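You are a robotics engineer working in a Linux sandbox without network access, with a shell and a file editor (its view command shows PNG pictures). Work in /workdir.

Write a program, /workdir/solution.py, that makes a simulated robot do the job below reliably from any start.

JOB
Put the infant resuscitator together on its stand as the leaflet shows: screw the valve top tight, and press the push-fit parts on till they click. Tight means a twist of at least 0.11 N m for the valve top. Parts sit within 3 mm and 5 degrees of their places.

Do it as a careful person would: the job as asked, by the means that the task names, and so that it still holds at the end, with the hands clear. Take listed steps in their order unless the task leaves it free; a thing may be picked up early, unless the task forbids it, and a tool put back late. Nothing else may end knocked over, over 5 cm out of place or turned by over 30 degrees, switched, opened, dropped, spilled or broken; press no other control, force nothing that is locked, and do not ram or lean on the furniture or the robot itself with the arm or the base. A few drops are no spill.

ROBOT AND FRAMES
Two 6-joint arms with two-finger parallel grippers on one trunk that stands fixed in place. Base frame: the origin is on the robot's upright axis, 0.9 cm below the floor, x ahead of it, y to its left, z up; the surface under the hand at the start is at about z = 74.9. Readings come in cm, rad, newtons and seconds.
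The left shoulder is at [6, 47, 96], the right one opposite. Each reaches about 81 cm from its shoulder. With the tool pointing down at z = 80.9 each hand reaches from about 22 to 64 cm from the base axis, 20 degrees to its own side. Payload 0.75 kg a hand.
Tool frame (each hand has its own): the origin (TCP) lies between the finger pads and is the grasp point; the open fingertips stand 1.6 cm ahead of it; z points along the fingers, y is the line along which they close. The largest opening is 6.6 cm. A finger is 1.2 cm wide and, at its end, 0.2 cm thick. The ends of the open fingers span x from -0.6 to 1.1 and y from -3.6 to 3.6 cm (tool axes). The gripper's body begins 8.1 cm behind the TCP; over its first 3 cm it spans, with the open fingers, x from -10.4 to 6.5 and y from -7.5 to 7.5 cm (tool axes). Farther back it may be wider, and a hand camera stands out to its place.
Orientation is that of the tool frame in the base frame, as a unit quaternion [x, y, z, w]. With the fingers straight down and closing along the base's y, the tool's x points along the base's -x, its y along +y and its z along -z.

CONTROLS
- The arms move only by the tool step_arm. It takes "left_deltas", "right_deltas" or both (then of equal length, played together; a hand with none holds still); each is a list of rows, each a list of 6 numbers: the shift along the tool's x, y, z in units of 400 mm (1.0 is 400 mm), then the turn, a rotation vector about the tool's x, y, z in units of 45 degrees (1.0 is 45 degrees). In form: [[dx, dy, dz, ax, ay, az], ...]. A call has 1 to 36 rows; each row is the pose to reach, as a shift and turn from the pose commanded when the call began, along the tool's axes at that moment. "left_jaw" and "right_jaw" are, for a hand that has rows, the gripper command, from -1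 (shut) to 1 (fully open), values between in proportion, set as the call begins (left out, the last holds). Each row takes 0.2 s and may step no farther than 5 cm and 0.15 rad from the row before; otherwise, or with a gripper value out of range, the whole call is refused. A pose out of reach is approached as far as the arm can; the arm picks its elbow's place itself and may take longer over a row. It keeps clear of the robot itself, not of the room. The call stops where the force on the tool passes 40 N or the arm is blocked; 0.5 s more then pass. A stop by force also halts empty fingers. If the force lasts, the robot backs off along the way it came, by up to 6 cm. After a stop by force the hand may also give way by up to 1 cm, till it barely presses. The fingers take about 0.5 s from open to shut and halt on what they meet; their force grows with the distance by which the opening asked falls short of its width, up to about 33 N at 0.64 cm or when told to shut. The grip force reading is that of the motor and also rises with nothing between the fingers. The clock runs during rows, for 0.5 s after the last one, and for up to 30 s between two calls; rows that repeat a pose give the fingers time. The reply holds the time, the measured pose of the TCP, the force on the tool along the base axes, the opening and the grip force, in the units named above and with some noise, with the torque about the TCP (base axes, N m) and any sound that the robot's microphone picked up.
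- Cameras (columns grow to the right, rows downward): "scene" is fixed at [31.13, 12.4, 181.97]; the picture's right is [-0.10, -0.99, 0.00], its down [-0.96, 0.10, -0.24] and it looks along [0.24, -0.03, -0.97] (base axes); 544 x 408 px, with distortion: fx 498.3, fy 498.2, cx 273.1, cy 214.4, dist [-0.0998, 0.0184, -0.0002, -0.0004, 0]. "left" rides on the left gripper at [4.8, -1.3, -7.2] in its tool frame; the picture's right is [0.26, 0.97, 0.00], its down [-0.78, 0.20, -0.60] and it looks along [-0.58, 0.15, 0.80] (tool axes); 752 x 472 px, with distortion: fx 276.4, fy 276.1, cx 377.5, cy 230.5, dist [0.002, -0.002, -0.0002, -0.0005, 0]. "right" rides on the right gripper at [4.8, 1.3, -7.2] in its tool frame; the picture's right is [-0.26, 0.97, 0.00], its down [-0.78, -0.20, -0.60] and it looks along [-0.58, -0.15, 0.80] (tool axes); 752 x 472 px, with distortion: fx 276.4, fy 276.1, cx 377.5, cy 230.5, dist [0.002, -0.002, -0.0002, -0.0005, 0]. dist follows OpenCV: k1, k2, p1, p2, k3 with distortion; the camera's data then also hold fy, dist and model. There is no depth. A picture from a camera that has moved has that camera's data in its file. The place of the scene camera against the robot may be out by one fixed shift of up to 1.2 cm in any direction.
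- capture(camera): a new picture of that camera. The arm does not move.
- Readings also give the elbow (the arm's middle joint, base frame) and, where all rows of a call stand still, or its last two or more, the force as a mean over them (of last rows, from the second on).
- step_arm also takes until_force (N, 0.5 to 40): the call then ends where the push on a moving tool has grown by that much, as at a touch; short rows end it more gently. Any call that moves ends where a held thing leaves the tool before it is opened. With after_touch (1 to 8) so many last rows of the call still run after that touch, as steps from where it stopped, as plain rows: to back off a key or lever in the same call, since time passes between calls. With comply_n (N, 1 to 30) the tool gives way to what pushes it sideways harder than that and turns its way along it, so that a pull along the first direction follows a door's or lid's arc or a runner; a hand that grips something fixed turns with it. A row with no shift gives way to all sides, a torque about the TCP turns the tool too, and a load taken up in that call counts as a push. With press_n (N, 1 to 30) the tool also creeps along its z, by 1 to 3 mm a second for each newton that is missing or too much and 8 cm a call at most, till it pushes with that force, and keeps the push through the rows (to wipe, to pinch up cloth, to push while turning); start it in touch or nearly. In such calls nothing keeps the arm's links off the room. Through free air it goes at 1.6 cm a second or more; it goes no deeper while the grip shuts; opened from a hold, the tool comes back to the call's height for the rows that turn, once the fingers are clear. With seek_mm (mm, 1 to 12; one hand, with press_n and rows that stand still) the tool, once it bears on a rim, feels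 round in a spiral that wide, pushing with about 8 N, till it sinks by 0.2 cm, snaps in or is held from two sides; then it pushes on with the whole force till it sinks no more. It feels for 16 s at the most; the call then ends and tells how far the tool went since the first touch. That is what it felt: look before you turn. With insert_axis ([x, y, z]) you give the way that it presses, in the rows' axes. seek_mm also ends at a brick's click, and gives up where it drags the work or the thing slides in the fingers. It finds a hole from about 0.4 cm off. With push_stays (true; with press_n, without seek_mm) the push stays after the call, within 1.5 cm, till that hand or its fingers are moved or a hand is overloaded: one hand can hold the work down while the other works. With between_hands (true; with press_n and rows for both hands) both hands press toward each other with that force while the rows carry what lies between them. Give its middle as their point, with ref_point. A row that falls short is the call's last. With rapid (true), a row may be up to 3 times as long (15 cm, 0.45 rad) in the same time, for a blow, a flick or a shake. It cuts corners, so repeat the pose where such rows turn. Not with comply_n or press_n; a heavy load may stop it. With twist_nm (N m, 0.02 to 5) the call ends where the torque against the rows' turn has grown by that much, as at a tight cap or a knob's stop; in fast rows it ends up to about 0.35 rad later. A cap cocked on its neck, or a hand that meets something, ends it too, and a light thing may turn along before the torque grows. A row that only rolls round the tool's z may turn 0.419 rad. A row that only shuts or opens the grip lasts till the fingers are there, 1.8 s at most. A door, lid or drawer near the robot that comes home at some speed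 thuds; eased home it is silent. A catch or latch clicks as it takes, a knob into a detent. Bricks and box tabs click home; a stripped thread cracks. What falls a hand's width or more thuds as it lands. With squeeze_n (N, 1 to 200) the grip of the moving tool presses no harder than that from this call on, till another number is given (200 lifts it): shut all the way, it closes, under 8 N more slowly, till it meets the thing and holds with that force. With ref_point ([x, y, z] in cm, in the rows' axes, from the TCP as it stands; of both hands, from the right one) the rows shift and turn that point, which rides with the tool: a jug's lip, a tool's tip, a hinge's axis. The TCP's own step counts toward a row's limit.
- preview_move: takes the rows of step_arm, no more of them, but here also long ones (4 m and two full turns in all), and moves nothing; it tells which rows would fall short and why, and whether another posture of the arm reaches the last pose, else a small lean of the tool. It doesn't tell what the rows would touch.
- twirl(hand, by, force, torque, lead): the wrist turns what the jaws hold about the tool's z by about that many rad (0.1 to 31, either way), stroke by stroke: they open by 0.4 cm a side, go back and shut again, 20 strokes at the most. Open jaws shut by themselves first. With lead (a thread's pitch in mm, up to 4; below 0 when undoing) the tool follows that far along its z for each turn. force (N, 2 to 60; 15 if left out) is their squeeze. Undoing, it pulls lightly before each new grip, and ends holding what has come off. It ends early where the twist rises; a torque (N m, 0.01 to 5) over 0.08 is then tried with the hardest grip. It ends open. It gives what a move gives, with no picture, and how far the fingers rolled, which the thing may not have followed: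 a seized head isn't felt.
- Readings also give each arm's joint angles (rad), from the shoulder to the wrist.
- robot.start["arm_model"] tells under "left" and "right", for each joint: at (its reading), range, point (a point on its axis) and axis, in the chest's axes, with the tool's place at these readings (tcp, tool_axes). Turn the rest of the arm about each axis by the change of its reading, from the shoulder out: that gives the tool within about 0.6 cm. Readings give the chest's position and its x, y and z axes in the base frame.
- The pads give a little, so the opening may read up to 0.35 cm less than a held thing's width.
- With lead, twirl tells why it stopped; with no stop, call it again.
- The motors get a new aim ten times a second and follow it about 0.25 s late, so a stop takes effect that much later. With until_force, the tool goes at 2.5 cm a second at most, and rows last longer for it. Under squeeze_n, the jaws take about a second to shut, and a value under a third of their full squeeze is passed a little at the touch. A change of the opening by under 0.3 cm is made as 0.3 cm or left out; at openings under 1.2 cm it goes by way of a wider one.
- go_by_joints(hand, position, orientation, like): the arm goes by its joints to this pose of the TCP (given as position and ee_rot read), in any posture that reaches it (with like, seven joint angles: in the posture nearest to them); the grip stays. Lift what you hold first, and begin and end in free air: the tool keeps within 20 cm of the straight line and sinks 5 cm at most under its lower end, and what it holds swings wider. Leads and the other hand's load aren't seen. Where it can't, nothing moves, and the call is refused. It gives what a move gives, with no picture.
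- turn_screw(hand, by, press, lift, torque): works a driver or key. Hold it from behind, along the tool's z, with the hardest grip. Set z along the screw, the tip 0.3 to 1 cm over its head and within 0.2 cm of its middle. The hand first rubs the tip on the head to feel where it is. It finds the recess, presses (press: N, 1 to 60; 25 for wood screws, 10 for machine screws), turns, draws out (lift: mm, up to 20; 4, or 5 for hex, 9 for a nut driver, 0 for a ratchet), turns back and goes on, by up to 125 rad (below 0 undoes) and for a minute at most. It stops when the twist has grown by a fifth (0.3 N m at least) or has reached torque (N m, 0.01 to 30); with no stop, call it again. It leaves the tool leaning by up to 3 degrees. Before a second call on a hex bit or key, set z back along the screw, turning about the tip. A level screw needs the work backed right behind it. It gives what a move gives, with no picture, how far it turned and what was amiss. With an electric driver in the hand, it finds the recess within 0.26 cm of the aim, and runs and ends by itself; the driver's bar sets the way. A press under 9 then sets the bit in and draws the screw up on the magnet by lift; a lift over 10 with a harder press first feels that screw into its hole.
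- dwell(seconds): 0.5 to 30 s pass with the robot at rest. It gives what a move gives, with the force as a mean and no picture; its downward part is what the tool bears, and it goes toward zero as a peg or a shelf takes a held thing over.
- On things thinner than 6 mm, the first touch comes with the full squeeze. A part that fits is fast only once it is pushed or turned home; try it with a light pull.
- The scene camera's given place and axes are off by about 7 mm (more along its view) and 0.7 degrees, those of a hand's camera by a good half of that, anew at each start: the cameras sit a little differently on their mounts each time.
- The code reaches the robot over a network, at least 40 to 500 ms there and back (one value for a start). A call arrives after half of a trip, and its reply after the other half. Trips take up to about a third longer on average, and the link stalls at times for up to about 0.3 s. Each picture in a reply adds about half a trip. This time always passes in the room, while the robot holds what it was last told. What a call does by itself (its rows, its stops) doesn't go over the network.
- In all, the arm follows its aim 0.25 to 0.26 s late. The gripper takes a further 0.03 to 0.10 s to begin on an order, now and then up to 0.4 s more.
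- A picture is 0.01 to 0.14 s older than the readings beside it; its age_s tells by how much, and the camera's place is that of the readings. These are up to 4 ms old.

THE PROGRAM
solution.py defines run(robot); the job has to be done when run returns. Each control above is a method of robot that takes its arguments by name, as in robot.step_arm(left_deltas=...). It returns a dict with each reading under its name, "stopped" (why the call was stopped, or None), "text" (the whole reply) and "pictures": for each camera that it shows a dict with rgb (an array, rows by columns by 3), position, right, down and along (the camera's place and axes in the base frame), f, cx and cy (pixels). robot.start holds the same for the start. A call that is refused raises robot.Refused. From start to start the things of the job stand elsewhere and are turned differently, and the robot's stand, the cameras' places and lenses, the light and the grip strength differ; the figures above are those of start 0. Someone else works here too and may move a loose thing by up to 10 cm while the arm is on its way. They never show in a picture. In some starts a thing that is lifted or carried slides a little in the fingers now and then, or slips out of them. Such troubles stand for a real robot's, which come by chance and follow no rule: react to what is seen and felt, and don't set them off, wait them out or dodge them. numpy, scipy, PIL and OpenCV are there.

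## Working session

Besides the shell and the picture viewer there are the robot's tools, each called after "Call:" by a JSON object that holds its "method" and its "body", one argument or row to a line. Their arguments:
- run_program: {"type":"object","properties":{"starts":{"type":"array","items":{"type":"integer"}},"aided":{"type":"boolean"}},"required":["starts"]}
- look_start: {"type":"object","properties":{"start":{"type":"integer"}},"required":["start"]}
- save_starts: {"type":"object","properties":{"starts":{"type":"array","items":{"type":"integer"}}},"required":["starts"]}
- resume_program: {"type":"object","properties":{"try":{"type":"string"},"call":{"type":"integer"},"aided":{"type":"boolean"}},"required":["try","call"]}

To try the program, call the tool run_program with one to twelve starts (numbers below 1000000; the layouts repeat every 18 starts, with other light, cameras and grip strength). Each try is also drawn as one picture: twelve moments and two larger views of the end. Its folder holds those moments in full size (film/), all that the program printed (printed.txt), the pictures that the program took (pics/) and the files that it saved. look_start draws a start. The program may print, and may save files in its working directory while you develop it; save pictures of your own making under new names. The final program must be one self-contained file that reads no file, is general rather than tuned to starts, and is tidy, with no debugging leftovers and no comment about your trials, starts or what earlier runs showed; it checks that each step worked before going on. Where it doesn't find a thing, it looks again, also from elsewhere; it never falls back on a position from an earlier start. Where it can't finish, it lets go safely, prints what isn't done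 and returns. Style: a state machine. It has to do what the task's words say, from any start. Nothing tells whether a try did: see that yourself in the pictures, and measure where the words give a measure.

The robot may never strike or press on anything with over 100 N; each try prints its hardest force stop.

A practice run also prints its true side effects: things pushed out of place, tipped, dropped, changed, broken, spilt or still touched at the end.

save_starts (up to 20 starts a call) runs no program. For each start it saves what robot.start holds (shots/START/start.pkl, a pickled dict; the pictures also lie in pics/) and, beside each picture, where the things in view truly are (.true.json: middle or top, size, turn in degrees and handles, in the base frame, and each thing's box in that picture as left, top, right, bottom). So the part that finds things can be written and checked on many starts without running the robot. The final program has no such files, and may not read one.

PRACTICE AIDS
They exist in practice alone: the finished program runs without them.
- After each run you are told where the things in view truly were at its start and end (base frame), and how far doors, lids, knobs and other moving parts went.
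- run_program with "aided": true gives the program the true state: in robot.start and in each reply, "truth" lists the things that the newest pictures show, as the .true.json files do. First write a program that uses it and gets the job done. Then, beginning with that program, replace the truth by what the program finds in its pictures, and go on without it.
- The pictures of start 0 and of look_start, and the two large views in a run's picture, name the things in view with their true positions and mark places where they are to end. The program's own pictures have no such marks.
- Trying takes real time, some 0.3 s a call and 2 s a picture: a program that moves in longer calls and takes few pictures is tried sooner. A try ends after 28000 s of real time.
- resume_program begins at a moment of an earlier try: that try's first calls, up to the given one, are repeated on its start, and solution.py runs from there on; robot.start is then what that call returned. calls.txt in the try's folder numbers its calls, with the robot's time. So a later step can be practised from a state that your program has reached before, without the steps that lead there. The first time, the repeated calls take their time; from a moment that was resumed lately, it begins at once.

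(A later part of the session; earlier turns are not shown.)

```bash
cd /workdir; cat src/g_search.py
```

```text
# ---------------------------------------------------------------------------------------------
# Searching the table
# ---------------------------------------------------------------------------------------------

CELL = 0.5
GROUND = np.stack(np.meshgrid(np.arange(15, 90, CELL), np.arange(-75, 75, CELL), 0, indexing="ij"), -1)[:, :, 0]
Guess = collections.namedtuple("Guess", "quality kind pose centre")


def square(reach, step):
    """A level grid of points round the origin."""
    return np.stack(np.meshgrid(*[np.arange(-reach, reach + step / 2, step)] * 2, 0), -1)[:, :, 0]


def peak(layer):
    return np.unravel_index(layer.argmax(), layer.shape)


class Search:
    """Looks for things anywhere on the table, in several pictures at once, and notes them in the world."""

    def __init__(self, world, pictures):
        self.world, self.pictures = world, pictures

    def overhead(self, layer_of):
        """A map of the table: the mean of what layer_of makes of each picture, where nothing is in the way."""
        total, count = 0.0, 0.01
        ground = GROUND + (self.world.floor(GROUND)[..., None] + 1) * UP
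        for picture in self.pictures:
            points = put(inv(picture.pose), ground)
            shown = picture.shows(points[::2, ::2], self.world.screens(picture)).astype(np.float32)
            scale = picture.f / np.maximum(points[..., 2], 5)
            weight = cv2.erode(cv2.resize(shown, None, fx=2, fy=2), None) * scale
            total, count = total + weight * layer_of(picture, picture.pixels(points), scale), count + weight
        return total / count

    def support(self, lines, poses, slack):
        """For each pose, how well the pictures show edges within about slack pixels of these lines on it."""
        points = np.vstack([strew(a, b, 3.5) for a, b in lines])
        farther = np.vstack([strew(a, b, 3.5) + 0.1 * unit(b - a) for a, b in lines])
        total, count = np.zeros(len(poses)), np.full(len(poses), 1.0 * len(points))
        for picture in self.pictures:
            maps = np.array([blurred(layer, slack) for layer in picture.edges_by_direction()])
            free = cv2.erode(blurred(picture.rgb.max(2), 4), np.ones((9, 9))) > 60
            for some in np.array_split(np.arange(len(poses)), len(poses) // 500 + 1):
                seen = inv(picture.pose) @ poses[some]
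                at, on = (picture.pixels(each @ seen[:, :3, :3].swapaxes(1, 2) + seen[:, None, :3, 3])
                          for each in (points, farther))
                x, y = np.moveaxis(np.rint(at.clip(0, picture.size - 1)).astype(int), -1, 0)
                shown = picture.inside(at) & free[y, x]
                total[some] += (maps[direction((on - at)[..., ::-1] * [1, -1]), y, x] * shown).sum(1) / 255
                count[some] += shown.sum(1)
        return total / count

    def place_lines(self, lines, xs, ys):
        """The pose on the table, roughly facing the robot, at which these lines are best borne out."""
        x, y, yaw = grid(xs, ys, np.arange(-0.7, 0.71, 0.05))
        poses = self.world.table.pose @ shift(x, y) @ spin(Z, yaw)
        x, y, yaw = grid(*[np.linspace(-1, 1, 5)] * 3)
        likely = self.support(lines, poses, 4).argsort()[-50:]
        poses = np.concatenate(poses[likely, None] @ shift(x, y) @ spin(Z, yaw / 40))
        return poses[self.support(lines, poses, 1.5).argmax()]

    def find_edge(self):
        self.world.edge = self.place_lines(np.array([[(0, -60, 0), (0, 60, 0)]]), np.arange(12, 46), 0)

    def find_leaflet(self):
        self.world.forget(LEAFLET)
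        foot, top = LEAFLET.solids[0].corners[:4].reshape(2, 2, 3)
        lines = [*zip(foot, top), *(foot + share * (top - foot) for share in LEAFLET_RULES)]
        self.world.note(LEAFLET, self.place_lines(lines, np.arange(56, 101, 2), np.arange(-60, 61, 2)), 1.0)

    def find_trays(self):
        blue = self.overhead(lambda picture, pixels, _: likeness(picture.tints(pixels), TRAY.colour))
        x, y = np.mgrid[-36:37, -36:37] * CELL
        turns = spin(Z, np.arange(0, np.pi, 0.05))
        mats = [(np.abs(np.dstack([x, y]) @ turn[:2, :2]) < TRAY.solids[0].corners.max(0)[:2]).all(2) for turn in turns]
        for _ in range(3):
            scores = np.array([cv2.filter2D(blue.astype(np.float32), -1, mat / mat.sum()) for mat in mats])
            k, i, j = peak(scores)
            if scores.max() < 0.45:
                break
            self.confirm(self.world.note(TRAY, self.world.table.pose @ shift(*GROUND[i, j]) @ turns[k], 1.0))
            blue[norm(GROUND - GROUND[i, j], axis=2) < 16] = 0

    def free(self, kind, spot):
        """Whether a part could lie there, with nothing known in its way."""
        return not kind.fit or all(
            norm((put(thing.pose, np.vstack([thing.kind.skins[0], thing.kind.centre])) - spot)[:, :2], axis=1).min() > 1
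            for thing in self.world.everything if thing.kind is not TRAY)

    def spots(self, kinds):
        """For each kind the free places that have its colour and edges across each other, the most marked first."""
        def marks(picture, pixels, scale):
            edges = [sample(blurred(layer, 1.5), pixels) / np.float32(255) for layer in picture.edges_by_direction()]
            tints, layers = picture.tints(pixels), []
            for kind in kinds:
                spread = np.array([blurred(layer, 0.5 * kind.size / CELL) for layer in edges])
                crossing = np.sqrt(np.multiply(*np.split(spread, 2))).mean(0)
                layers.append(scale * crossing * blurred(likeness(tints, kind.colour) ** 8, 0.3 * kind.size / CELL))
            return np.array(layers)

        for kind, layer in zip(kinds, self.overhead(marks) * (self.world.inland(GROUND) > 0)):
            peaks = (layer >= cv2.dilate(layer, np.ones((7, 7)))) & (layer > 0.05 * layer.max())
            spots = GROUND[peaks][(-layer[peaks]).argsort()[:30]]
            yield [spot + self.world.floor(spot) * UP for spot in spots if self.free(kind, spot)]

    def views(self, point):
        """The few pictures that show a place best, with their screens."""
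        found = []
        for picture in sorted(self.pictures, key=lambda picture: norm(picture.pose[:3, 3] - point) / picture.f):
            screens = self.world.screens(picture)
            if picture.shows(put(inv(picture.pose), point + 1.5 * (AROUND + UP)), screens).mean() > 0.8:
                found.append((picture, screens))
                if len(found) == 3:
                    break
        return found

    def scan(self, kind, rests, spot, views, reach):
        """The poses near a place that best fit the edges in the views: one for each of a few turns, the best first."""
        places = spot + square(reach, 0.15)
        places[..., 2] = self.world.floor(places) if kind.fit else self.world.table.pose[2, 3]
        scores = 0.0
        for picture, _ in views:
            back = inv(picture.pose) @ shift(*spot)
            centre = put(rests[0], kind.centre)
            pixels = picture.pixels(put(back, centre + places - spot)) - picture.pixels(put(back, centre))
            span = int(min(np.abs(pixels).max() + 2, 70))
            slid = [Outline(picture, kind, back @ pose, spacing=max(span / 10, 2)).slide(span) for pose in rests]
            scores += np.array([sample(blurred(cv2.dilate(each, None), 1.0), pixels + span) for each in slid])
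        best = scores.max((1, 2))
        turns = [k for k in (-best).argsort() if best[k] >= max(np.roll(best, 2 - k)[:5].max(), 0.85 * best.max())]
        return [shift(*places[peak(scores[k])]) @ rests[k] for k in turns[:3]]

    def judge(self, kind, pose, views):
        """How well a thing at about this pose fits the views, in shape and colour."""
        fits = []
        for picture, screens in views:
            carried = adjoint(inv(pose) @ self.world.table.pose)
            doubt = carried @ self.world.expect(picture, self.world.table)[1] @ carried.T
            doubt += np.diag([0.2] * 3 + [0.04] * 3) ** 2
            fits.append(track(picture, kind, inv(picture.pose) @ pose, doubt, screens))
        return sum(fit.quality * fit.share for fit in fits) / max(sum(fit.share for fit in fits), 0.6 * len(fits))

    def confirm(self, thing):
        for picture in sorted(self.pictures, key=lambda picture: norm(picture.pose[:3, 3] - thing.centre) / picture.f):
            self.world.measure(picture, thing, strict=len(self.pictures) > 1)

    def guesses(self, kind, spots, thorough):
        """Where a thing may be, tried place by place until one is plainly right."""
        found = []
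        for rank, spot in enumerate(spots):
            views = self.views(spot)
            misled = sum(np.exp(-norm(spot - place) / 8) for place in self.world.false_leads[kind])
            for face, rests in enumerate(kind.rests):
                unusual = face >= kind.faces
                if views and (not unusual or thorough and rank < 6):
                    for pose in self.scan(kind, rests, spot, views, 0.7 * kind.size + 1.2):
                        quality = self.judge(kind, pose, views) - 0.08 * unusual - 0.1 * misled
                        found.append(Guess(quality, kind, pose, put(pose, kind.centre)))
                        if quality < 0.3:
                            break
            if any(guess.quality > 0.74 for guess in found):
                break
        best = max(found, key=lambda guess: guess.quality, default=None)
        if best and best.quality < 0.58 and len(self.pictures) == 1:
            found.append(self.leaning(best))
        return found

    def leaning(self, guess):
        """A part that fits a close picture poorly may lean on something: the best guess with it tipped a little."""
        picture, kind = self.pictures[0], guess.kind
        bearings = np.arange(8) * np.pi / 4
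        tips = [change([0, 0, 0.4, 0.3 * np.cos(bearing), 0.3 * np.sin(bearing), 0]) for bearing in bearings]
        starts = inv(picture.pose) @ shift(*guess.centre) @ tips @ shift(*-guess.centre) @ guess.pose
        doubt, screens = np.diag([0.3] * 3 + [0.15] * 3) ** 2, self.world.screens(picture)
        fit = max((track(picture, kind, start, doubt, screens) for start in starts), key=lambda fit: fit.quality)
        pose = picture.pose @ fit.pose
        return Guess(fit.quality - 0.15, kind, pose, put(pose, kind.centre))

    def find(self, kinds, needed, thorough=False, hints=()):
        """Notes those of the kinds that are found, each at a place of its own; thorough means on any face."""
        kinds = [kind for kind in kinds if kind not in self.world.things]
        guesses = list(hints)
        for kind, spots in zip(kinds, self.spots(kinds)):
            guesses += self.guesses(kind, spots, thorough)
        guesses.sort(key=lambda guess: -guess.quality)
        best, gain = {}, np.zeros((len(kinds), len(guesses)))
        for guess in guesses[::-1]:
            place = next(i for i, other in enumerate(guesses) if norm((other.centre - guess.centre)[:2]) < 2.5)
            cell = kinds.index(guess.kind), place
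            best[cell], gain[cell] = guess, max(guess.quality - 0.35, 0)
        found = []
        for guess in filter(None, map(best.get, zip(*linear_sum_assignment(gain, maximize=True)))):
            dbg('guess', guess.kind.name, guess.quality, guess.centre, np.degrees(lean(guess.pose)))
            if guess.quality > needed:
                found.append(self.world.note(guess.kind, guess.pose, 3.0 if guess.kind is SOCKET else 0.4))
        for thing in found:
            self.confirm(thing)

    def find_stand(self):
        """The pale plate hardly shows, so the black socket is looked for first."""
        things = self.world.things
        self.find([SOCKET], 0.65)
        if SOCKET not in things:
            raise Trouble("the stand is not to be found")
        spot = things[SOCKET].pose[:3, 3]
        self.world.forget(SOCKET)
        turns = (heading(things[STAND].pose) if STAND in things else 0) + np.linspace(-np.pi / 4, np.pi / 4, 40)
        self.confirm(self.world.note(STAND, self.scan(STAND, spin(Z, turns), spot, self.views(spot), 0.5)[0], 0.3))

    def find_all(self, parts):
        """Finds these parts afresh, and whatever else stands on the table."""
        self.world.forget(TRAY, LEAFLET, *parts)
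        self.find_trays()
        self.find_edge()
        if STAND not in self.world.things:
            self.find_stand()
        self.find_leaflet()
        self.find(parts, 0.6)
        self.find(parts, 0.42, thorough=True)
        self.find_leaflet()

    def find_again(self, parts):
        """Measures parts in a single close picture; those that are not plainly where they were are sought in it."""
        fits = [self.world.measure(self.pictures[0], self.world.note(part.kind, part.pose, 0.4), strict=True)
                for part in parts]
        doubtful = [Guess(fit.quality + 0.03, part.kind, part.pose, part.centre) for part, fit in zip(parts, fits)
                    if fit.quality < 0.62 and fit.share > (0.8 if fit.seen else 0.45)]
        kinds = [guess.kind for guess in doubtful]
        self.world.forget(*kinds)
        self.find(kinds, 0.45, thorough=True, hints=doubtful)
```

```bash
cd /workdir; awk '$1>=657 && $1<=790' runs/039_start160/log.txt | grep -E "STATE|PRINT|jaw|hold|see right membrane|line right" | grep -v "d [3-9][0-9] " | cut -c1-175 | sed 's/ q \[[^]]*\] dq \[[^]]*\]//' | head -70
```

```text
657    see right membrane ring q 0.42 sh 1.00 d 18 moved [0. 0. 0.] err [ 0.17 -0.2  -0.12] tilt 0.0/180
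657    see right membrane ring q 0.82 sh 1.00 d 17 moved [ 0.05 -0.08  0.  ] err [-0.23 -0.11 -0.19] tilt 180.0/180
657 STATE pick membrane ring t 1602 cpu 174
657    dbg hold right 23.81 -145.0 0.0 [ 0.51  0.81  1.48 -0.7   1.07  2.14]
659    see right membrane ring q 0.79 sh 1.00 d 12 moved [-0.09 -0.    0.01] err [-0.32 -0.11 -0.18] tilt 180.0/180
660    line right miss [-0.1  -0.07 -0.05] lean 35
661    see right membrane ring q 0.71 sh 0.95 d 11 moved [-0.03  0.    0.  ] err [-0.35 -0.11 -0.18] tilt 180.0/180
662    line right miss [-0.02 -0.02  0.14] lean 35
663    line right miss [0.08 0.02 0.15] lean 35
665    jaw right (0.45,) gap 1.0 force 18.9
666    jaw right (0, 6) gap 1.05 force 7.1
667    jaw right (0, 200.0) gap 1.0 force 33.1
668    jaw right (1.8,) gap 1.85 force 1.1
668 PRINT pick: the fingers have no good hold on the membrane ring
668 STATE recover membrane ring t 1629 cpu 175
671    line right miss [-0.06  0.03 -0.27] lean 35
676 STATE approach membrane ring t 1661 cpu 176
678    see right membrane ring q 0.83 sh 1.00 d 21 moved [ 0.04  0.16 -0.  ] err [-0.31 -0.05 -0.18] tilt 180.0/180
678 STATE pick membrane ring t 1668 cpu 177
678    dbg hold right 23.25 -145.0 0.0 [ 0.47  0.67  1.81 -1.03  0.65  1.96]
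681    see right membrane ring q 0.77 sh 1.00 d 13 moved [-0.02  0.01  0.01] err [-0.32 -0.04 -0.17] tilt 180.0/180
682    line right miss [-0.17  0.07 -0.09] lean 35
683    see right membrane ring q 0.70 sh 0.93 d 11 moved [-0.02 -0.    0.  ] err [-0.35 -0.04 -0.17] tilt 179.9/180
686    line right miss [0.11 0.07 0.03] lean 35
691    jaw right (0.45,) gap 1.0 force 19.4
692    jaw right (0, 6) gap 1.0 force 19.0
693    jaw right (0, 200.0) gap 1.0 force 32.7
694    jaw right (1.8,) gap 1.8 force 0.2
694 PRINT pick: the fingers have no good hold on the membrane ring
694 STATE recover membrane ring t 1706 cpu 178
697    line right miss [-0.1   0.07 -0.29] lean 35
704 STATE search membrane ring t 1743 cpu 178
727 STATE approach membrane ring t 1792 cpu 206
729    see right membrane ring q 0.45 sh 1.00 d 18 moved [0. 0. 0.] err [ 0.13 -0.08 -0.14] tilt 0.0/180
729    see right membrane ring q 0.80 sh 1.00 d 17 moved [-0.12  0.06  0.  ] err [-0.25 -0.07 -0.19] tilt 180.0/180
729 STATE pick membrane ring t 1826 cpu 207
729    dbg hold right 22.83 155.0 0.0 [0.08 0.83 1.38 0.46 1.12 1.01]
731    see right membrane ring q 0.83 sh 0.71 d 15 moved [-0.08 -0.05  0.  ] err [-0.33 -0.12 -0.19] tilt 180.0/180
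732    line right miss [-0.02 -0.05  0.01] lean 25
733    see right membrane ring q 0.80 sh 0.70 d 11 moved [0. 0. 0.] err [-0.33 -0.11 -0.19] tilt 180.0/180
734    line right miss [-0.04 -0.08  0.02] lean 25
739    line right miss [0.2  0.03 0.08] lean 25
743    jaw right (0.45,) gap 0.95 force 15.7
744    jaw right (0, 6) gap 0.95 force 15.6
745    jaw right (0, 200.0) gap 0.93 force 32.9
746    line right miss [-0.11  0.03 -0.48] lean 25
747    see right membrane ring q 0.86 sh 0.60 d 10 moved [ 0.06 -0.05  0.02] err [-0.45 -0.11 -0.37] tilt 179.2/178
747 STATE carry membrane ring t 1865 cpu 208
747 STATE put_down membrane ring t 1865 cpu 208
750    line right miss [0.04 0.15 0.03] lean 55
752    jaw right (1.8,) gap 1.8 force 0.0
753    line right miss [-0.13 -0.1  -0.3 ] lean 56
753 STATE approach membrane ring t 1895 cpu 210
756    see right membrane ring q 0.53 sh 1.00 d 21 moved [0. 0. 0.] err [-2.    0.26  0.8 ] tilt 116.3/180
756    see right membrane ring q 0.80 sh 1.00 d 22 moved [-0.03  0.07 -0.  ] err [-0.31 -0.11 -0.19] tilt 180.0/180
756 STATE approach membrane ring t 1907 cpu 211
758    see right membrane ring q 0.83 sh 1.00 d 21 moved [0.09 0.07 0.  ] err [-0.22 -0.04 -0.19] tilt 180.0/180
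758 STATE pick membrane ring t 1915 cpu 212
758    dbg hold right 22.99 150.0 0.0 [0.04 0.67 1.77 0.86 0.42 1.73]
761    see right membrane ring q 0.86 sh 0.52 d 14 moved [-0.15 -0.1   0.02] err [-0.38 -0.14 -0.18] tilt 180.0/180
762    line right miss [-0.11 -0.09 -0.14] lean 30
763    see right membrane ring q 0.85 sh 0.70 d 11 moved [-0.02  0.    0.  ] err [-0.4  -0.14 -0.17] tilt 180.0/180
765    line right miss [ 0.04 -0.04  0.16] lean 30
766    line right miss [ 0.15 -0.04  0.16] lean 30
768    jaw right (0.45,) gap 1.0 force 15.4
769    jaw right (0, 6) gap 1.0 force 15.4
770    jaw right (0, 200.0) gap 0.97 force 31.2
771    line right miss [-0.09 -0.09 -0.33] lean 30
772    see right membrane ring q 0.84 sh 0.61 d 9 moved [-0.03 -0.07  0.06] err [-0.47 -0.05 -0.34] tilt 174.9/172
772 STATE carry membrane ring t 1954 cpu 213
```

```bash
cd /workdir; for s in 163 164 165 166 170; do echo "=== $s"; grep -E "DROPPED|PRINT|MOVED|STATE put_down" runs/039_start$s/log.txt | grep -v "dropped on purpose" | cut -c1-130 | head -22; done
```

```text
=== 163
69   !! MOVED resuscitator stand [40.6, -13.4, 75.9] [34.6, -10.0, 75.9] 0
147   !! DROPPED intake disc [38.15  7.17 82.76]
154   !! MOVED intake disc [38.0, 28.2, 79.7] [43.0, 7.6, 75.7] 128
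302 STATE put_down valve body t 705 cpu 128
315   !! MOVED valve body [48.2, 12.8, 81.8] [58.0, 38.4, 76.1] 0
443   !! DROPPED valve top [ 40.57 -38.54  84.94]
450   !! MOVED valve top [38.4, -42.9, 82.2] [40.7, -38.3, 77.4] 0
479   !! MOVED valve top [40.7, -38.3, 77.4] [36.3, -43.4, 77.4] 0
479 PRINT pick: the valve top is no longer where it was
743   !! DROPPED exhaust diverter [ 46.29 -28.1   86.93]
750   !! MOVED exhaust diverter [47.1, -36.1, 80.4] [37.2, -26.9, 74.9] 0
985 PRINT The resuscitator is put together.
=== 164
70   !! MOVED resuscitator stand [53.7, -9.6, 76.8] [37.6, -2.5, 76.8] 0
191   !! DROPPED bag [60.35 19.37 84.51]
198   !! MOVED resuscitator bag [61.6, 25.7, 83.5] [58.9, 17.0, 78.8] 90
357   !! DROPPED lip valve [ 38.33 -16.13  92.26]
364   !! MOVED lip valve [34.9, -26.7, 81.2] [34.4, -15.0, 75.9] 115
697   !! DROPPED membrane ring [ 45.72 -14.42 100.05]
976 PRINT The resuscitator is put together.
=== 165
73   !! MOVED resuscitator stand [52.8, -0.8, 74.8] [38.3, -2.7, 74.8] 0
283 STATE put_down valve body t 644 cpu 67
294   !! MOVED valve body [58.7, 18.1, 79.8] [47.9, 25.8, 75.8] 0
306   !! DROPPED valve body [47.99 18.07 85.26]
313   !! MOVED valve body [48.1, 25.9, 80.8] [48.5, 16.7, 75.8] 0
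430   !! MOVED valve top [37.7, -29.1, 76.3] [40.0, -25.8, 76.3] 0
430 PRINT pick: the valve top is no longer where it was
684   !! DROPPED membrane ring [ 41.95 -35.75  83.17]
975 PRINT The resuscitator is put together.
=== 166
70   !! MOVED resuscitator stand [52.1, 1.8, 75.4] [38.8, -2.5, 75.4] 0
148   !! DROPPED intake disc [38.9  14.65 83.27]
154   !! MOVED intake disc [43.7, 25.0, 80.0] [39.7, 16.6, 74.2] 0
391   !! DROPPED lip valve [44.61 -6.41 95.16]
399   !! MOVED lip valve [57.2, -17.1, 79.9] [44.2, -6.3, 76.1] 0
794   !! DROPPED face mask [ 38.77 -16.98  82.53]
801   !! MOVED face mask [39.1, -16.6, 80.5] [38.6, -16.5, 75.6] 0
921 STATE put_down pressure limiter t 1984 cpu 273
928   !! MOVED pressure limiter [66.2, -29.6, 79.0] [52.7, -26.8, 75.4] 90
1000 PRINT The resuscitator is put together.
=== 170
76   !! MOVED resuscitator stand [50.4, 1.2, 76.8] [40.3, 3.9, 76.8] 0
160   !! DROPPED intake disc [43.43  5.14 84.3 ]
168   !! MOVED intake disc [61.6, 20.9, 80.1] [43.3, 5.4, 76.8] 0
686   !! DROPPED membrane ring [48.1  -9.8  96.28]
991 PRINT The resuscitator is put together.
```

```bash
cd /workdir; cat src/f_world.py
```

```text
# ---------------------------------------------------------------------------------------------
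# The robot's picture of its surroundings
# ---------------------------------------------------------------------------------------------

FIXED = 1e-3
GRIPPER_BODY = [block((-2.7, 2.7), (-7.5, 7.5), (-12.5, -8.5), 0.2), block((-12, -3), (-2.6, 2.6), (-15, -10), 0.2),
                block((-3, 3), (-3.5, 3.5), (-22, -12.5), 0.2)]
UPPER_ARM, FOREARM = [block((-8, 3), (-4, 4), (0, 33))], [block((-3, 32), (-4, 4), (-3.5, 3.5))]
AROUND = unit([v for v in itertools.product((-1, 0, 1), repeat=3) if any(v)])


@functools.lru_cache(64)
def fingers(gap, margin):
    return [finger_piece(FINGER[a:b], gap, side, margin) for side in (-1, 1) for a, b in ((0, 2), (1, 5), (4, 6))]


class Fingertip(Hull):
    """The end of a finger; only its silhouette short of the cut is a true edge."""

    def edges(self, eye, step):
        points, ways, rim = super().edges(eye, step)
        keep = rim & (points[:, 2] > FINGER[1][0] + 0.1)
        return points[keep], ways[keep], rim[keep]


class World:
    """The table, the things on it and the hands, as far as the pictures have shown them."""

    def __init__(self, link):
        self.link, self.estimate = link, Estimate()
        self.hands = [Hand(self, arm) for arm in link.arms]
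        pictures = link.reply["pictures"]
        overhead = camera_pose(pictures["scene"])
        self.cameras = {"scene": Thing(self.estimate, None, None, overhead, [1.0] * 3 + [0.01] * 3)}
        for hand in self.hands:
            mount = inv(hand.arm.fk(hand.arm.q)) @ camera_pose(pictures[hand.side])
            self.cameras[hand.side] = Thing(self.estimate, None, hand, mount, [0.35, 0.3, 0.45] + [0.004] * 3)
        self.whites = {name: white_of(pictures[name]["rgb"]) for name in self.cameras}
        self.table = Thing(self.estimate, None, None, shift(z=74.0), [FIXED, FIXED, 1.2, 5e-4, 5e-4, 1e-4])
        self.things, self.furniture = {}, []
        self.false_leads = collections.defaultdict(list)     # where a close look did not bear a kind out
        self.edge = np.eye(4)   # a frame on the table's front edge, with x pointing inward
        self.whim = 0           # how much chance has a say in plans, so that one that failed is not just repeated
        self.dice = np.random.default_rng(0)

    @property
    def everything(self):
        return [*self.things.values(), *self.furniture]

    def near(self, point, distance, *but):
        return [thing for thing in self.things.values() if thing not in but and norm(thing.centre - point) < distance]

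    def inland(self, spots):
        """How far places are from the table's front edge."""
        return (spots[..., :2] - self.edge[:2, 3]) @ self.edge[:2, 0]

    def floor(self, spots):
        """The height of the table, a tray or the stand's plate at these places."""
        height = np.zeros(np.shape(spots)[:-1])
        for thing in self.everything:
            if thing.kind in (TRAY, STAND):
                *half, top = thing.kind.solids[thing.kind is STAND].corners.max(0)
                on_it = (np.abs((spots[..., :2] - thing.pose[:2, 3]) @ thing.pose[:2, :2]) < half).all(-1)
                height = np.where(on_it, top, height)
        return self.table.pose[2, 3] + height

    def footprints(self, hand):
        """Points of the table that are taken up by the trays' sides and all things but what this hand holds."""
        return np.vstack([put(thing.pose, np.vstack(thing.kind.skins[thing.kind is TRAY:]))[:, :2]
                          for thing in self.everything if thing.parent is not hand])

    def free_spots(self, hand, room):
        """Places to set something down with that much room round it, the handiest first."""
        spots = np.stack(grid(np.arange(20.0, 70, 3), np.arange(-60.0, 61, 3)), 1)
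        spots = np.c_[spots, self.floor(spots)]
        free = np.minimum(cKDTree(self.footprints(hand)).query(spots[:, :2])[0], self.inland(spots) - 4)
        reach = norm((spots - hand.arm.shoulder)[:, :2], axis=1)
        cost = (np.abs(reach - 52) + 0.2 * norm(spots - hand.pose[:3, 3], axis=1)
                + 10 * (room - free).clip(0) - 10 * (spots[:, 2] - self.table.pose[2, 3]))
        return spots[cost.argsort()]

    def look(self, camera):
        self.estimate.tidy()
        for hand in self.hands:
            hand.renew_play()
        picture = Picture(self.link.picture(camera), self.cameras[camera], self.whites[camera])
        for hand in self.hands:
            links = np.linalg.inv(hand.arm.links(hand.q)) @ picture.pose
            if hand.side == camera:
                picture.arms.append((fingers(hand.arm.gap, 0.09), links[6]))
            else:
                picture.arms += [(fingers(hand.arm.gap, 0.2) + GRIPPER_BODY, links[6]),
                                 (UPPER_ARM, links[1]), (FOREARM, links[2])]
        return picture

    def screens(self, picture, but=None):
        """All that may hide a thing in this picture."""
        eye = picture.pose
        return picture.arms + [(thing.kind.solids, inv(thing.pose) @ eye) for thing in self.everything
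                               if thing is not but and thing.kind is not TRAY]

    def expect(self, picture, thing):
        """A thing's pose in a picture's camera frame, and the covariance of that."""
        pose, rates = self.estimate.relative(picture.chain, thing.chain())
        return pose, rates @ self.estimate.covariance @ rates.T + np.diag([0.03 ** 2] * 3 + [0.002 ** 2] * 3)

    def measure(self, picture, thing, strict=False):
        """Fits a thing to a picture; if it is there, the estimate takes that in."""
        shape = thing.kind
        if thing.parent in self.hands and shape.grip.give > 0.2:
            arm = thing.parent.arm
            shape = shape.squashed(thing.pose_on(thing.parent)[1, :3], arm.gap + 0.003 * arm.grip_force)
        (pose, doubt), screens = self.expect(picture, thing), self.screens(picture, thing)
        fit = track(picture, shape, pose, doubt, screens)
        may_have_turned = shape is BODY and thing.parent is self.things.get(BAG)
        if may_have_turned and fit.share > 0.2 and fit.quality < 0.55:
            turned = track(picture, shape, pose, doubt + np.diag([0, 0, 0, 0, 0, 0.2 ** 2]), screens)
            if turned.quality > max(fit.quality + 0.2, 0.6) and turned.share > 0.2:
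                thing.loosen([0.02, 0.02, 0.02, 0.005, 0.005, 0.2])
                fit = turned
        if fit.quality > 0.58 and fit.share > 0.7 if strict else fit.seen:
            self.estimate.add(as_sighting(fit, picture, shape, thing.chain()))
        return fit

    def measure_above(self, picture, part):
        """Looks for a part that may have stuck on the way down to its seat; tells if it is there."""
        pose, doubt = self.expect(picture, part)
        screens = self.screens(picture, part)
        quality, rise = max((track(picture, part.kind, pose @ shift(z=rise), doubt, screens).quality, rise)
                            for rise in np.arange(0.5, part.kind.entry + 0.7, 0.5))
        if quality > 0.55:
            part.settle(part.parent, part.pose_on(part.parent) @ shift(z=rise), [0.2, 0.2, 0.3, 0.1, 0.1, 0.1])
        return quality > 0.55 and self.measure(picture, part).seen

    def mind_knob(self, picture, part):
        """The limiter's ends have much the same edges, so the knob's colour decides; tells if they were mixed up."""
        if part.kind is not LIMITER:
            return False
        pose, screens = inv(picture.pose) @ part.pose, self.screens(picture, part)
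        votes = []
        for this, that in itertools.permutations([pose, pose @ END_FOR_END]):
            points = put(this, LIMITER_KNOB)
            stands_out = picture.shows(points, screens) & picture.shows(3 * points, [(LIMITER.solids, inv(that))])
            red = likeness(picture.tints(picture.pixels(points)[None]), LIMITER.colour)
            votes.append(np.mean(stands_out * (red - 0.5)))
        mixed_up = votes[1] > votes[0] + 0.1
        if mixed_up:
            part.settle(part.parent, part.pose_on(part.parent) @ END_FOR_END, [0.1, 0.1, 0.1, 0.05, 0.05, FIXED])
        dbg('knob', *votes)
        return mixed_up

    def mind_spout(self, pictures, part):
        """Only its small spout shows how the diverter is turned, so that is judged from these pictures together."""
        if part.kind is not DIVERTER:
            return
        turns = np.radians(np.arange(-40, 41))
        score = sum(on_edges(picture, DIVERTER, inv(picture.pose) @ part.pose @ spin(Z, turns),
                             self.screens(picture, part), 2.0) for picture in pictures)
        turn = turns[(np.convolve(score - score.min(), [0.25, 0.5, 0.25], "same") - 25 * turns ** 2).argmax()]
        dbg('spout', np.degrees(turn), score[20:61:4] - score.max())
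        if abs(turn) > 0.03:
            part.settle(part.parent, part.pose_on(part.parent) @ spin(Z, turn), [0.03] * 3 + [0.01] * 3)

    def measure_fingers(self, picture, hand):
        """Finds how a hand's camera sits, from the open fingers in its picture."""
        tips = Kind("fingers", [Fingertip(finger_piece(FINGER[:2], hand.arm.gap, side).corners) for side in (-1, 1)])
        expected, doubt = self.expect(picture, hand)
        outline = Outline(picture, tips, expected, spacing=6.0)
        shifts = np.stack(grid(*[np.arange(-1.3, 1.31, 0.1)] * 3), 1)
        pixels = picture.pixels(put(expected, outline.points + shifts[:, None]))
        light, dark = (np.log(picture.colours(pixels + k * outline.normals).mean(2).clip(0) + 20) for k in (3, -3))
        start = expected @ shift(*shifts[np.sqrt(np.abs(light - dark)).mean(1).argmax()])
        fit = snap(picture, tips, start, expected, doubt, (), (4.0, 2.5, 1.5, 1.0, 0.7))
        if fit.quality > 0.7:
            self.estimate.add(as_sighting(fit, picture, tips, hand.chain()))
        return fit.quality > 0.7

    def let_fall(self, part):
        """Notes that a part which was let go just above the ground now rests on it."""
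        rests, spot = np.concatenate(part.kind.rests), part.centre
        axes = slice(2 if part.kind.round else 0, 3)
        nearest = rests[(rests * part.pose)[:, :3, axes].sum((1, 2)).argmax()]
        self.note(part.kind, shift(*spot[:2], self.floor(spot)) @ nearest, 0.5)

    def note(self, kind, pose, spread):
        """Notes that a thing rests on the table or in a tray, about so near this pose in the base frame."""
        upright = abs(pose[2, 2]) > 0.99
        spread = [spread, spread, 0.03 if upright else 0.1, 0.002, 0.002, FIXED if kind.round and upright else 0.15]
        pose = inv(self.table.pose) @ pose
        if kind in (TRAY, LEAFLET):
            self.furniture.append(Thing(self.estimate, kind, self.table, pose, spread))
            return self.furniture[-1]
        return self.place(kind, self.table, pose, spread)

    def place(self, kind, parent, pose, spread):
        if kind in self.things:
            self.things[kind].settle(parent, pose, spread)
        else:
            self.things[kind] = Thing(self.estimate, kind, parent, pose, spread)
        return self.things[kind]

    def forget(self, *kinds):
        for thing in self.everything:
            if thing.kind in kinds:
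                del self.estimate.current[thing]
                self.things.pop(thing.kind, None)
        self.furniture = [thing for thing in self.furniture if thing.kind not in kinds]


class Space:
    """What one hand has to keep clear of at this moment."""

    def __init__(self, hand, ignore=(), also=(), bare=None):
        world = hand.world
        self.hand, self.world = hand, world
        things = [thing for thing in world.everything if thing not in ignore]
        self.load = [put(thing.pose_on(hand), thing.kind.skin[::9]) for thing in things if thing.parent is hand]
        cloud = [put(thing.pose, thing.kind.skin) for thing in things if thing.parent is not hand]
        cloud += [put(bare.pose, skin) for skin in bare.kind.skins[1:]] if bare else []
        for q, gap in [(hand.other.q, hand.other.arm.gap), *also]:
            centres, radii = hand.other.balls(q, gap)
            cloud.append((centres[:, None] + 1.45 * radii[:, None, None] * AROUND).reshape(-1, 3))
        self.cloud = cKDTree(np.vstack(cloud))

    def clearance(self, q, gap):
        centres, radii = self.hand.balls(q, gap, self.load)
        from_things = self.cloud.query(centres, distance_upper_bound=8)[0]
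        from_trunk = np.maximum(centres[..., 0] - 17, centres[..., 2] - 85)
        from_floor = centres[..., 2] - self.world.floor(centres)
        return (np.min([from_things, from_trunk, from_floor], 0) - radii).min(-1)

    def cost(self, q, gap):
        """How awkward postures are; infinite for those out of reach or in collision."""
        room = self.hand.room(q)
        able = room.min(-1) > 0
        clear = np.full(able.shape, -1.0)
        clear[able] = self.clearance(q[able], gap)
        cost = (np.exp(-room.clip(0) / 0.25).sum(-1) + np.exp(-np.abs(q[..., 4]) / 0.25) + np.exp(-clear.clip(0) / 0.5)
                + 0.15 * np.abs(np.sin(q[..., 3])) + 0.03 * np.abs(q[..., 5]) + 0.05 * np.abs(q[..., 3]))
        return np.where(clear > 0, cost, np.inf)

    def postures(self, poses, gap, *on_the_way):
        """For each tool pose the better posture and its cost: the worst of it and of the poses on the way to it."""
        best, least = 0.0, np.full(len(poses), np.inf)
        for wrist in ([0, 0, 0, 0, 900, 0], [0, 0, 0, 0, -900, 0]):
            q = self.hand.arm.ik(poses, np.array(wrist))
            cost = np.where(np.abs(q[:, 3]) < 2.0, 0.0, np.inf)
            for others in (poses, *on_the_way):
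                left = np.isfinite(cost)
                there = self.hand.arm.ik(others[left], q[left])
                swing = np.abs(there - q[left]).max(1)
                cost[left] = np.maximum(cost[left], self.cost(there, gap) + swing ** 2)
            best, least = np.where((cost < least)[:, None], q, best), np.minimum(cost, least)
        return best, least - 0.1 * self.world.whim * self.world.dice.gumbel(size=len(least))

    def from_above(self, poses, gap, rise):
        return self.postures(poses, gap, raised(poses, rise), raised(poses, rise / 2.5))


class Hand(Tool):
    """Moves a tool to true poses, clear of what is known to be around."""

    def __init__(self, world, arm):
        super().__init__(world.estimate, arm)
        self.world, self.side, self.picture = world, arm.side, None
        self.outward = 1 if arm.side == "left" else -1
        self.rest = np.array([0.0, -0.35, 1.95, 0.0, 1.3, 0.0])

    @property
    def other(self):
        return next(hand for hand in self.world.hands if hand is not self)

    def look(self):
        self.picture = self.world.look(self.side)
        return self.picture

    def room(self, q):
        """How far each joint is from the end of its range."""
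        return np.minimum(q - self.offsets.value - self.arm.low, self.arm.high - q + self.offsets.value)

    def balls(self, q, gap, load=()):
        """Centres and radii of balls that cover the forearm, the gripper and its load, with a margin."""
        cuts = np.array(FINGER)[::-1]
        balls = [(x, y, -10.4, 3.0) for x in (-1, 1) for y in (-6, -3, 0, 3, 6)]
        balls += [(-5, 0, -12.5, 3.5), (-8.5, 0, -12.3, 4.6), (5.3, -1.4 * self.outward, -7.8, 2.2)]
        balls += [(0, 0, z, 4.8) for z in (-14, -17, -20)]
        for z in (1.35, 0.7, -0.2, -1.3, -2.7, -4.6, -6.8):
            x0, x1, inner, _, outer = (np.interp(z, cuts[:, 0], column) for column in cuts.T[1:])
            r = max((outer - inner) / 2, 0.22)
            balls += [(x, side * (gap + inner + outer) / 2, z, r + 0.08 * (1.6 - z))
                      for x in np.linspace(x0 + r, x1 - r, 3) for side in (-1, 1)]
        balls = np.array(balls + [(*point, 0.4) for points in load for point in points])
        links = self.arm.links(q)
        forearm = np.outer(np.linspace(0, 25, 6), [1, 0, 0])
        centres = [points @ np.swapaxes(link[..., :3, :3], -1, -2) + link[..., None, :3, 3]
                   for points, link in ((balls[:, :3], links[6]), (forearm, links[2]))]
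        return np.concatenate(centres, -2), np.r_[balls[:, 3], np.full(len(forearm), 5.5)]

    def ways(self, start, goal, detours):
        """Ways between two postures, the shortest first: straight, over the top, and by some random detours."""
        ends = []
        for q in (start, goal):
            inward = -spin(Z, q[0])[:3, 0]
            vias = [self.arm.ik(shift(*up * UP + back * inward) @ self.arm.fk(q), q)
                    for up, back in ((5, 2), (12, 6), (3, 12), (22, 14))]
            vias += list(q + self.world.dice.normal(0, 7 / LEVERS, (detours, 6)))
            ends.append([[]] + [[via] for via in vias if self.room(via).min() > 0])
        folded = [np.r_[q[0], self.rest[1:]] for q in (start, goal)]
        ways = [np.array([start, *a, *middle, *b, goal]) for a in ends[0] for b in ends[1] for middle in ([], folded)]
        return sorted(ways, key=lambda way: (np.abs(np.diff(way, axis=0)) @ LEVERS).sum())

    def travel(self, goal, jaw=None):
        """Goes to a posture by the shortest way that is clear."""
        space = Space(self)
        gaps = {self.arm.gap, self.arm.gap if jaw is None else jaw}
        for wanted, detours in ((1.5, 0), (0.8, 0), (0.8, 15), (0.3, 15)):
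            for way in self.ways(self.q, goal, detours):
                along = np.r_[0, (np.abs(np.diff(way, axis=0)) @ LEVERS).cumsum()]
                at = np.linspace(0, along[-1], int(along[-1] / 2) + 2)
                path = np.stack([np.interp(at, along, joint) for joint in way.T], 1)
                clear = np.min([space.clearance(path, gap) for gap in gaps], 0)
                needed = np.minimum(np.minimum(clear[0] + 0.03 * at, clear[-1] + 0.03 * at[::-1]) - 0.15, wanted)
                if (clear >= needed).all():
                    dbg('way', wanted, detours) if wanted < 1 else 0
                    return self.arm.follow([self.as_read(q) for q in way[1:]], jaw=jaw)
        raise Trouble(f"no clear way for the {self.side} arm")

    def park(self):
        if np.abs(self.q - self.rest).max() > 0.1:
            self.travel(self.rest)

    def line(self, pose, pace=0.3, **options):
        """Goes straight to a pose."""
        q, start = self.q, self.pose
        step = between(start, pose)
        path = []
        for share in np.linspace(0, 1, int(norm(step * np.repeat([0.7, 10], 3))) + 2)[1:]:
            q = self.arm.ik(start @ change(share * step), q)
            if (self.room(q) < -np.array([0.04, 0.04, 0.12, 0.04, 0.04, 0.04])).any():
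                raise Trouble(f"out of the {self.side} arm's reach")
            path.append(self.as_read(q))
        self.arm.follow(path, pace, **options)

    def withdraw(self):
        """Draws the open fingers off what they are round, by the easiest way that does not brush it."""
        angle = np.radians(np.arange(-90, 91, 15))
        far = np.array([[1.5], [3.0], [4.5]])
        poses = self.pose @ shift(far * np.sin(angle), 0, -far * np.cos(angle))
        q = self.arm.ik(poses, self.q)
        room, clear = self.room(q).min(-1), Space(self).clearance(q, self.arm.gap)
        cost = np.exp(-room / 0.05) + np.exp(-clear / 0.3) + ((q - self.q) ** 2).max(-1)
        self.line(poses[-1, (cost.sum(0) + 0.5 * angle ** 2 - 0.15 * poses[-1, :, 2, 3]).argmin()])

    def correct(self, pose, point=TIP, tolerance=0.08, free=True):
        """Brings a point of the tool right above or below its place in a pose, mostly by the wrist."""
        ease, behind = np.array([0.7, 0.3, 0.6, 4.0, 4.0, 0.0]), np.zeros(6)
        for _ in range(4):
            at = put(self.pose, point)
            miss = (put(pose, point) - at)[:2]
            if norm(miss) < tolerance:
                break
            rates = self.arm.rates(self.q, at)[:2] * ease
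            q = self.arm.q + ease * (rates.T @ np.linalg.solve(rates @ rates.T + 50 * np.eye(2), miss))
            self.arm.follow([q + behind], 0.15, free)
            behind += 0.0 if free else 0.3 * (q - self.arm.q)

    def above(self, pose, point=TIP):
        """How far a point of the tool is above its place in a pose."""
        return put(self.pose, point)[2] - put(pose, point)[2]

    def arrive(self, pose, point=TIP, tolerance=0.35):
        """Goes to a pose close by, in as many steps as it takes; tells if a point of the tool has got there."""
        for count, short in enumerate((0.1, 0, 0, 0, 0)):
            self.line(shift(z=short) @ pose, 0.15)
            if self.above(pose, point) < 0.4:
                self.correct(pose, point)
            elif count >= 2:
                break
            if abs(self.above(pose, point)) < 0.14:
                break
        return abs(self.above(pose, point)) < tolerance

    def press(self, pose, point, most):
        """Pushes down toward a pose, ever harder, until something clicks."""
        clicks = self.arm.link.clicks
        for force in [4, *np.arange(4, most, 3), most]:
            above = self.above(pose, point)
            if self.arm.link.clicks > clicks or above < -0.6:
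                break
            if self.arm.drive([self.bearing(shift(z=above) @ pose, -force * UP, point)] * 3):
                break
        dbg('press', force, put(self.pose, point) - put(pose, point), self.arm.link.reply[self.side + '_ft_force'])

    def bearing(self, pose, force, point=TIP):
        """Where to aim the motors so that the tool stands at a pose and pushes with a force at a point of it."""
        q = self.as_read(self.arm.ik(pose, self.q))
        load = force @ self.arm.rates(q, put(self.arm.fk(q), point))[:3]
        return q + self.arm.sag(q) + self.arm.urge * self.arm.friction + load / STIFFNESS

    def relax(self):
        """Stops pushing, without moving."""
        self.arm.urge = np.zeros(6)
        self.arm.glide(self.bearing(self.pose, -1.5 * UP))

    def get_clear(self):
        """Lets go of whatever is between the fingers and goes to rest."""
        if Space(self).clearance(self.q, self.arm.gap) < 2:
            if self.arm.gripping:
                self.arm.set_jaw(min(self.arm.gap + 1.5, OPEN))
            self.withdraw()
        self.park()

    def broadside(self, point, way):
        """How far round from the arm's line something at this place that points this way is seen from the side."""
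        return wrap(2 * (azimuth(way) - azimuth(point - self.arm.shoulder)) + np.pi) / 2

    def view(self, point, distance=18.0, elevation=0.9, bearing=0.0, also=()):
        """Points the camera at a place: from about that far and high, and that much round from the arm's line."""
        camera = self.world.cameras[self.side].pose_on(self)[:3, 3]
        far, high, round_by, ahead = grid([0, 3, 6, 10, 16, 24], [-0.45, -0.3, -0.15, 0, 0.15, 0.3],
                                          [-0.6, -0.3, 0, 0.3, 0.6], [0.25, 0.6, 0.85])
        ray = unit(np.stack([-np.sin(ahead), np.full(len(far), 0.15 * self.outward), np.cos(ahead)], 1))
        x, y, _ = point - self.arm.shoulder
        poses = (shift(*point) @ pointing(np.arctan2(y, x) + bearing + round_by, np.pi / 2 - elevation - high - ahead)
                 @ shift(*-(camera + ray * (distance + far)[:, None]).T))
        q, cost = Space(self, also=also).postures(poses, OPEN, shift(z=-1.5) @ poses)
        cost += 0.07 * far + 4 * high ** 2 + 0.8 * round_by ** 2
        if np.isinf(cost.min()):
            raise Trouble(f"the {self.side} camera cannot be brought to see {np.round(point)}")
        self.travel(q[cost.argmin()], jaw=OPEN)
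```

```bash
cd /workdir; sed -n 1,201p src/c_arm.py
```

```text
# ---------------------------------------------------------------------------------------------
# The arms
# ---------------------------------------------------------------------------------------------

OPEN = 6.6
STIFFNESS = np.array([80, 280, 250, 90, 140, 12]) * 100.0        # of the joints, N cm a rad
FRICTION = np.array([2, 12.5, 7, 3.5, 3, 1.5]) / 1000           # by how much a moving joint trails its aim
LEVERS = np.array([55, 50, 35, 15, 22, 8])                       # about how far each joint swings the gripper, cm a rad
# Cuts through a finger: z, least x, most x, inner y, outer y at the least x and at the most x.
FINGER = [(1.6, -0.224, 0.746, 0.0, 0.165, 0.165), (-2.5, -1.683, 1.562, 0.398, 1.6, 1.979),
          (-3.6, -2.1, 2.0, 0.5, 2.0, 2.9), (-4.8, -2.5, 2.2, 0.6, 2.4, 3.1), (-6.5, -2.6, 2.0, 0.8, 2.6, 2.6),
          (-9.0, -2.6, 2.2, 0.8, 3.0, 3.0)]


def finger_piece(cuts, gap, side, margin=0.0):
    corners = [(x, side * (y + gap / 2), z) for z, x0, x1, inner, outer0, outer1 in cuts
               for x, y in ((x0, inner), (x1, inner), (x0, outer0), (x1, outer1))]
    return Hull(corners, margin)


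class Trouble(Exception):
    """A step did not work."""


class Hopeless(Trouble):
    """Trying again would not help."""


class Arm:
    """One arm: its geometry, its last readings and its motion.

    Joint angles are those of the right arm; the left one's are mirrored to match.  The motors are
    aimed past the wanted angles by the lag that friction and weight were last seen to cause.
    """

    def __init__(self, link, side):
        self.link, self.side = link, side
        self.mirror = np.array([-1, 1, 1, -1, 1, -1]) if side == "left" else np.ones(6)
        model = link.reply["arm_model"][side]
        shoulder, elbow, wrist = np.array(model["point"])[[1, 3, 5]]
        self.shoulder = shoulder + link.reply["chest position"]
        self.upper, self.fore, self.hand = norm(elbow - shoulder), norm(wrist - elbow), norm(model["tcp"] - wrist)
        self.q = self.canonical(model["at"])
        self.crook = wrap(np.arctan2((elbow - shoulder) @ spin(Z, self.q[0])[:3, 0], (elbow - shoulder)[2]) - self.q[1])
        self.low, self.high = np.delete(model["range"], 2, 0).T + [[0.07], [-0.07]]
        self.low[2] = self.crook + 0.22
        self.aim, self.way = self.q.copy(), np.zeros(6)
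        self.trim, self.friction, self.urge = np.zeros(6), FRICTION.copy(), np.zeros(6)
        self.gap, self.grip_force, self.gripping = link.reply[side + "_finger_gap"], 0.0, False

    def canonical(self, angles):
        return np.delete(angles, 2) * self.mirror

    def read(self, reply):
        """Takes in a reply; the position is given more finely than the angles and refines them."""
        q = self.canonical(reply[self.side + "_joint angles"])
        rates = self.rates(q)[:3]
        miss = reply[self.side + "_position"] - self.fk(q)[:3, 3]
        q += (rates.T @ np.linalg.solve(rates @ rates.T + 400 * np.eye(3), miss)).clip(-6e-4, 6e-4)
        self.q, self.way = q, (self.way + (q - self.q) / 0.002).clip(-1, 1)
        self.gap, self.grip_force = reply[self.side + "_finger_gap"], reply[self.side + "_grasp_force"]

    def links(self, q):
        """The frame after each joint, and the tool's."""
        q = np.moveaxis(q, -1, 0)
        return list(itertools.accumulate([
            shift(*self.shoulder) @ spin(Z, q[0]),
            spin(Y, q[1] + self.crook),
            shift(z=self.upper) @ spin(Y, q[2] - self.crook - np.pi / 2),
            shift(x=self.fore) @ spin(X, q[3]),
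            spin(Y, q[4]),
            spin(X, q[5]),
            shift(x=self.hand) @ LYING], np.matmul))

    def fk(self, q):
        return self.links(q)[-1]

    def rates(self, q, point=None):
        """How each joint shifts a point that rides with the tool (else the TCP), and turns the tool."""
        links = np.array(self.links(q))
        axes = links[np.arange(6), :3, [Z, Y, Y, X, Y, X]]
        point = links[-1, :3, 3] if point is None else point
        return np.hstack([np.cross(axes, point - links[:6, :3, 3]), axes]).T

    def ik(self, pose, like):
        """Joint angles for tool poses, with the wrist flipped the way that is nearer to like."""
        x, y, z = np.moveaxis(pose[..., :3, 3] - self.hand * pose[..., :3, 2] - self.shoulder, -1, 0)
        span = x * x + y * y + z * z
        bend = np.arccos(((span - self.upper ** 2 - self.fore ** 2) / (2 * self.upper * self.fore)).clip(-1, 1))
        rise = np.arctan2(self.fore * np.sin(bend), self.upper + self.fore * np.cos(bend))
        waist, upper = np.arctan2(y, x), np.arctan2(np.hypot(x, y), z) - rise
        w = spin(Y, np.pi / 2 - upper - bend) @ spin(Z, -waist) @ pose @ LYING.T
        q = np.stack([waist, upper - self.crook, bend + self.crook, np.arctan2(w[..., 1, 0], -w[..., 2, 0]),
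                      np.arccos(w[..., 0, 0].clip(-1, 1)), np.arctan2(w[..., 0, 1], w[..., 0, 2])], -1)
        flipped = wrap(q * [1, 1, 1, 1, -1, 1] + np.pi * np.array([0, 0, 0, 1, 0, 1]))
        return np.where(norm(flipped - like, axis=-1, keepdims=True) < norm(q - like, axis=-1, keepdims=True),
                        flipped, q)

    def anchor(self):
        """Makes the pose that rows count from a known one, by going to where the tool is."""
        self.aim, self.trim, self.urge = self.q.copy(), np.zeros(6), np.zeros(6)
        aim = self.q + self.sag(self.q)
        pose = self.fk(aim)
        self.link.call("go_by_joints", hand=self.side, position=pose[:3, 3].tolist(),
                       orientation=Rotation.from_matrix(pose[:3, :3]).as_quat().tolist(),
                       like=np.insert(aim * self.mirror, 2, 0).tolist())
        self.aim = aim

    def drive(self, aims, jaw=None, **options):
        """Aims the motors at each of these joint angles in turn; returns why it was stopped, if it was."""
        if jaw is not None:
            self.gripping = jaw == 0
            options[self.side + "_jaw"] = float(np.clip(2 * jaw / OPEN - 1, -1, 1))
        steps = []
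        for a, b in zip([self.aim, *aims], aims):
            step = between(self.fk(a), self.fk(b))
            steps += list(np.linspace(a, b, int(max(norm(step[:3]) / 4.8, norm(step[3:]) / 0.144)) + 2)[1:])
        for part in np.array_split(np.array(steps), (len(steps) + 35) // 36):
            start = self.fk(self.aim)
            rows = [(between(start, pose) / np.repeat([40, np.pi / 4], 3)).tolist() for pose in self.fk(part)]
            reply = self.link.call("step_arm", **{self.side + "_deltas": rows}, **options)
            stopped = reply["stopped"] or ("out of reach" if "out of reach" in reply["text"] else None)
            if stopped:
                self.anchor()
                return stopped
            self.aim = part[-1].copy()
        return None

    def glide(self, aim, rows=3):
        return self.drive(np.linspace(self.aim, aim, rows + 1)[1:])

    def sag(self, q):
        """By how much the motors must be aimed off to stand at q, friction aside."""
        upper_arm, forearm = np.sin(q[1] + self.crook), np.sin(q[1] + q[2])
        return self.trim - np.array([0, 0.0115 * upper_arm + 0.011 * forearm, 0.011 * forearm, 0, 0.001, 0])

    def follow(self, path, pace=1.0, free=True, **options):
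        """Moves along a path of joint angles, easing in and out; in free air the miss trims the aim."""
        path = np.vstack([self.q, path])
        steps = np.abs(np.diff(path, axis=0))
        rows = np.maximum(steps @ LEVERS / 4.2, steps.sum(1) / 0.135) / pace
        count = int(1.25 * rows.sum()) + 2
        speed = np.minimum(np.minimum(np.arange(count) + 1, count - np.arange(count)), max(0.2 * count, 1))
        along = np.cumsum(speed) / speed.sum() * rows.sum()
        aims, last, keen = [], self.q, np.full(6, 0.5)
        for q in np.stack([np.interp(along, np.r_[0, rows.cumsum()], joint) for joint in path.T], 1):
            moving = np.abs(q - last) > 0.25 * FRICTION
            self.urge = np.where(moving, np.sign(q - last), self.urge)
            last, keen = np.where(moving, q, last), np.maximum(keen, moving)
            aims.append(q + self.sag(q) + keen * self.urge * self.friction)
        stopped = self.drive(aims + aims[-1:], **options)
        if stopped:
            raise Trouble(f"the {self.side} arm was stopped: {stopped}")
        if free:
            if np.abs(path[-1] - self.q).max() > 0.05:
                raise Trouble(f"something is in the {self.side} arm's way")
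            miss = (path[-1] - self.q).clip(-0.01, 0.01)
            self.trim = (self.trim + 0.3 * miss).clip(-0.025, 0.025)
            self.friction += 0.15 * miss * self.urge * (np.abs(path[-1] - path[-2]) > 0.008)
            self.friction = self.friction.clip(0.4 * FRICTION, 1.8 * FRICTION)

    def set_jaw(self, opening, squeeze=200.0):
        stopped = self.drive([self.aim] * (5 if squeeze >= 30 else 12), jaw=opening, squeeze_n=squeeze)
        if stopped:
            self.drive([self.aim] * 8, jaw=opening, squeeze_n=squeeze)

    def shut(self, squeeze=200.0):
        """Touches gently before it grips."""
        self.set_jaw(0, 6)
        self.set_jaw(0, squeeze)


class Link:
    """The calls to the robot; keeps both arms' readings up to date and counts the clicks that are heard."""

    def __init__(self, robot):
        self.robot, self.reply, self.clicks, self.pops = robot, robot.start, 0, 0
        self.arms = [Arm(self, "left"), Arm(self, "right")]

    def call(self, name, **arguments):
        try:
            self.reply = getattr(self.robot, name)(**arguments)
        except self.robot.Refused as refusal:
            raise Trouble(f"{name} was refused: {refusal}") from refusal
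        self.listen(self.reply)
        for arm in self.arms:
            arm.read(self.reply)
        return self.reply

    def picture(self, camera):
        reply = self.robot.capture(camera=camera)
        self.listen(reply)
        return reply["pictures"][camera]

    def listen(self, reply):
        """A push fit snaps as it goes home, and pops if it comes loose again."""
        heard = str(reply.get("heard", ""))
        self.clicks += heard.count("snap") - heard.count("pop")
        self.pops += heard.count("pop")
```

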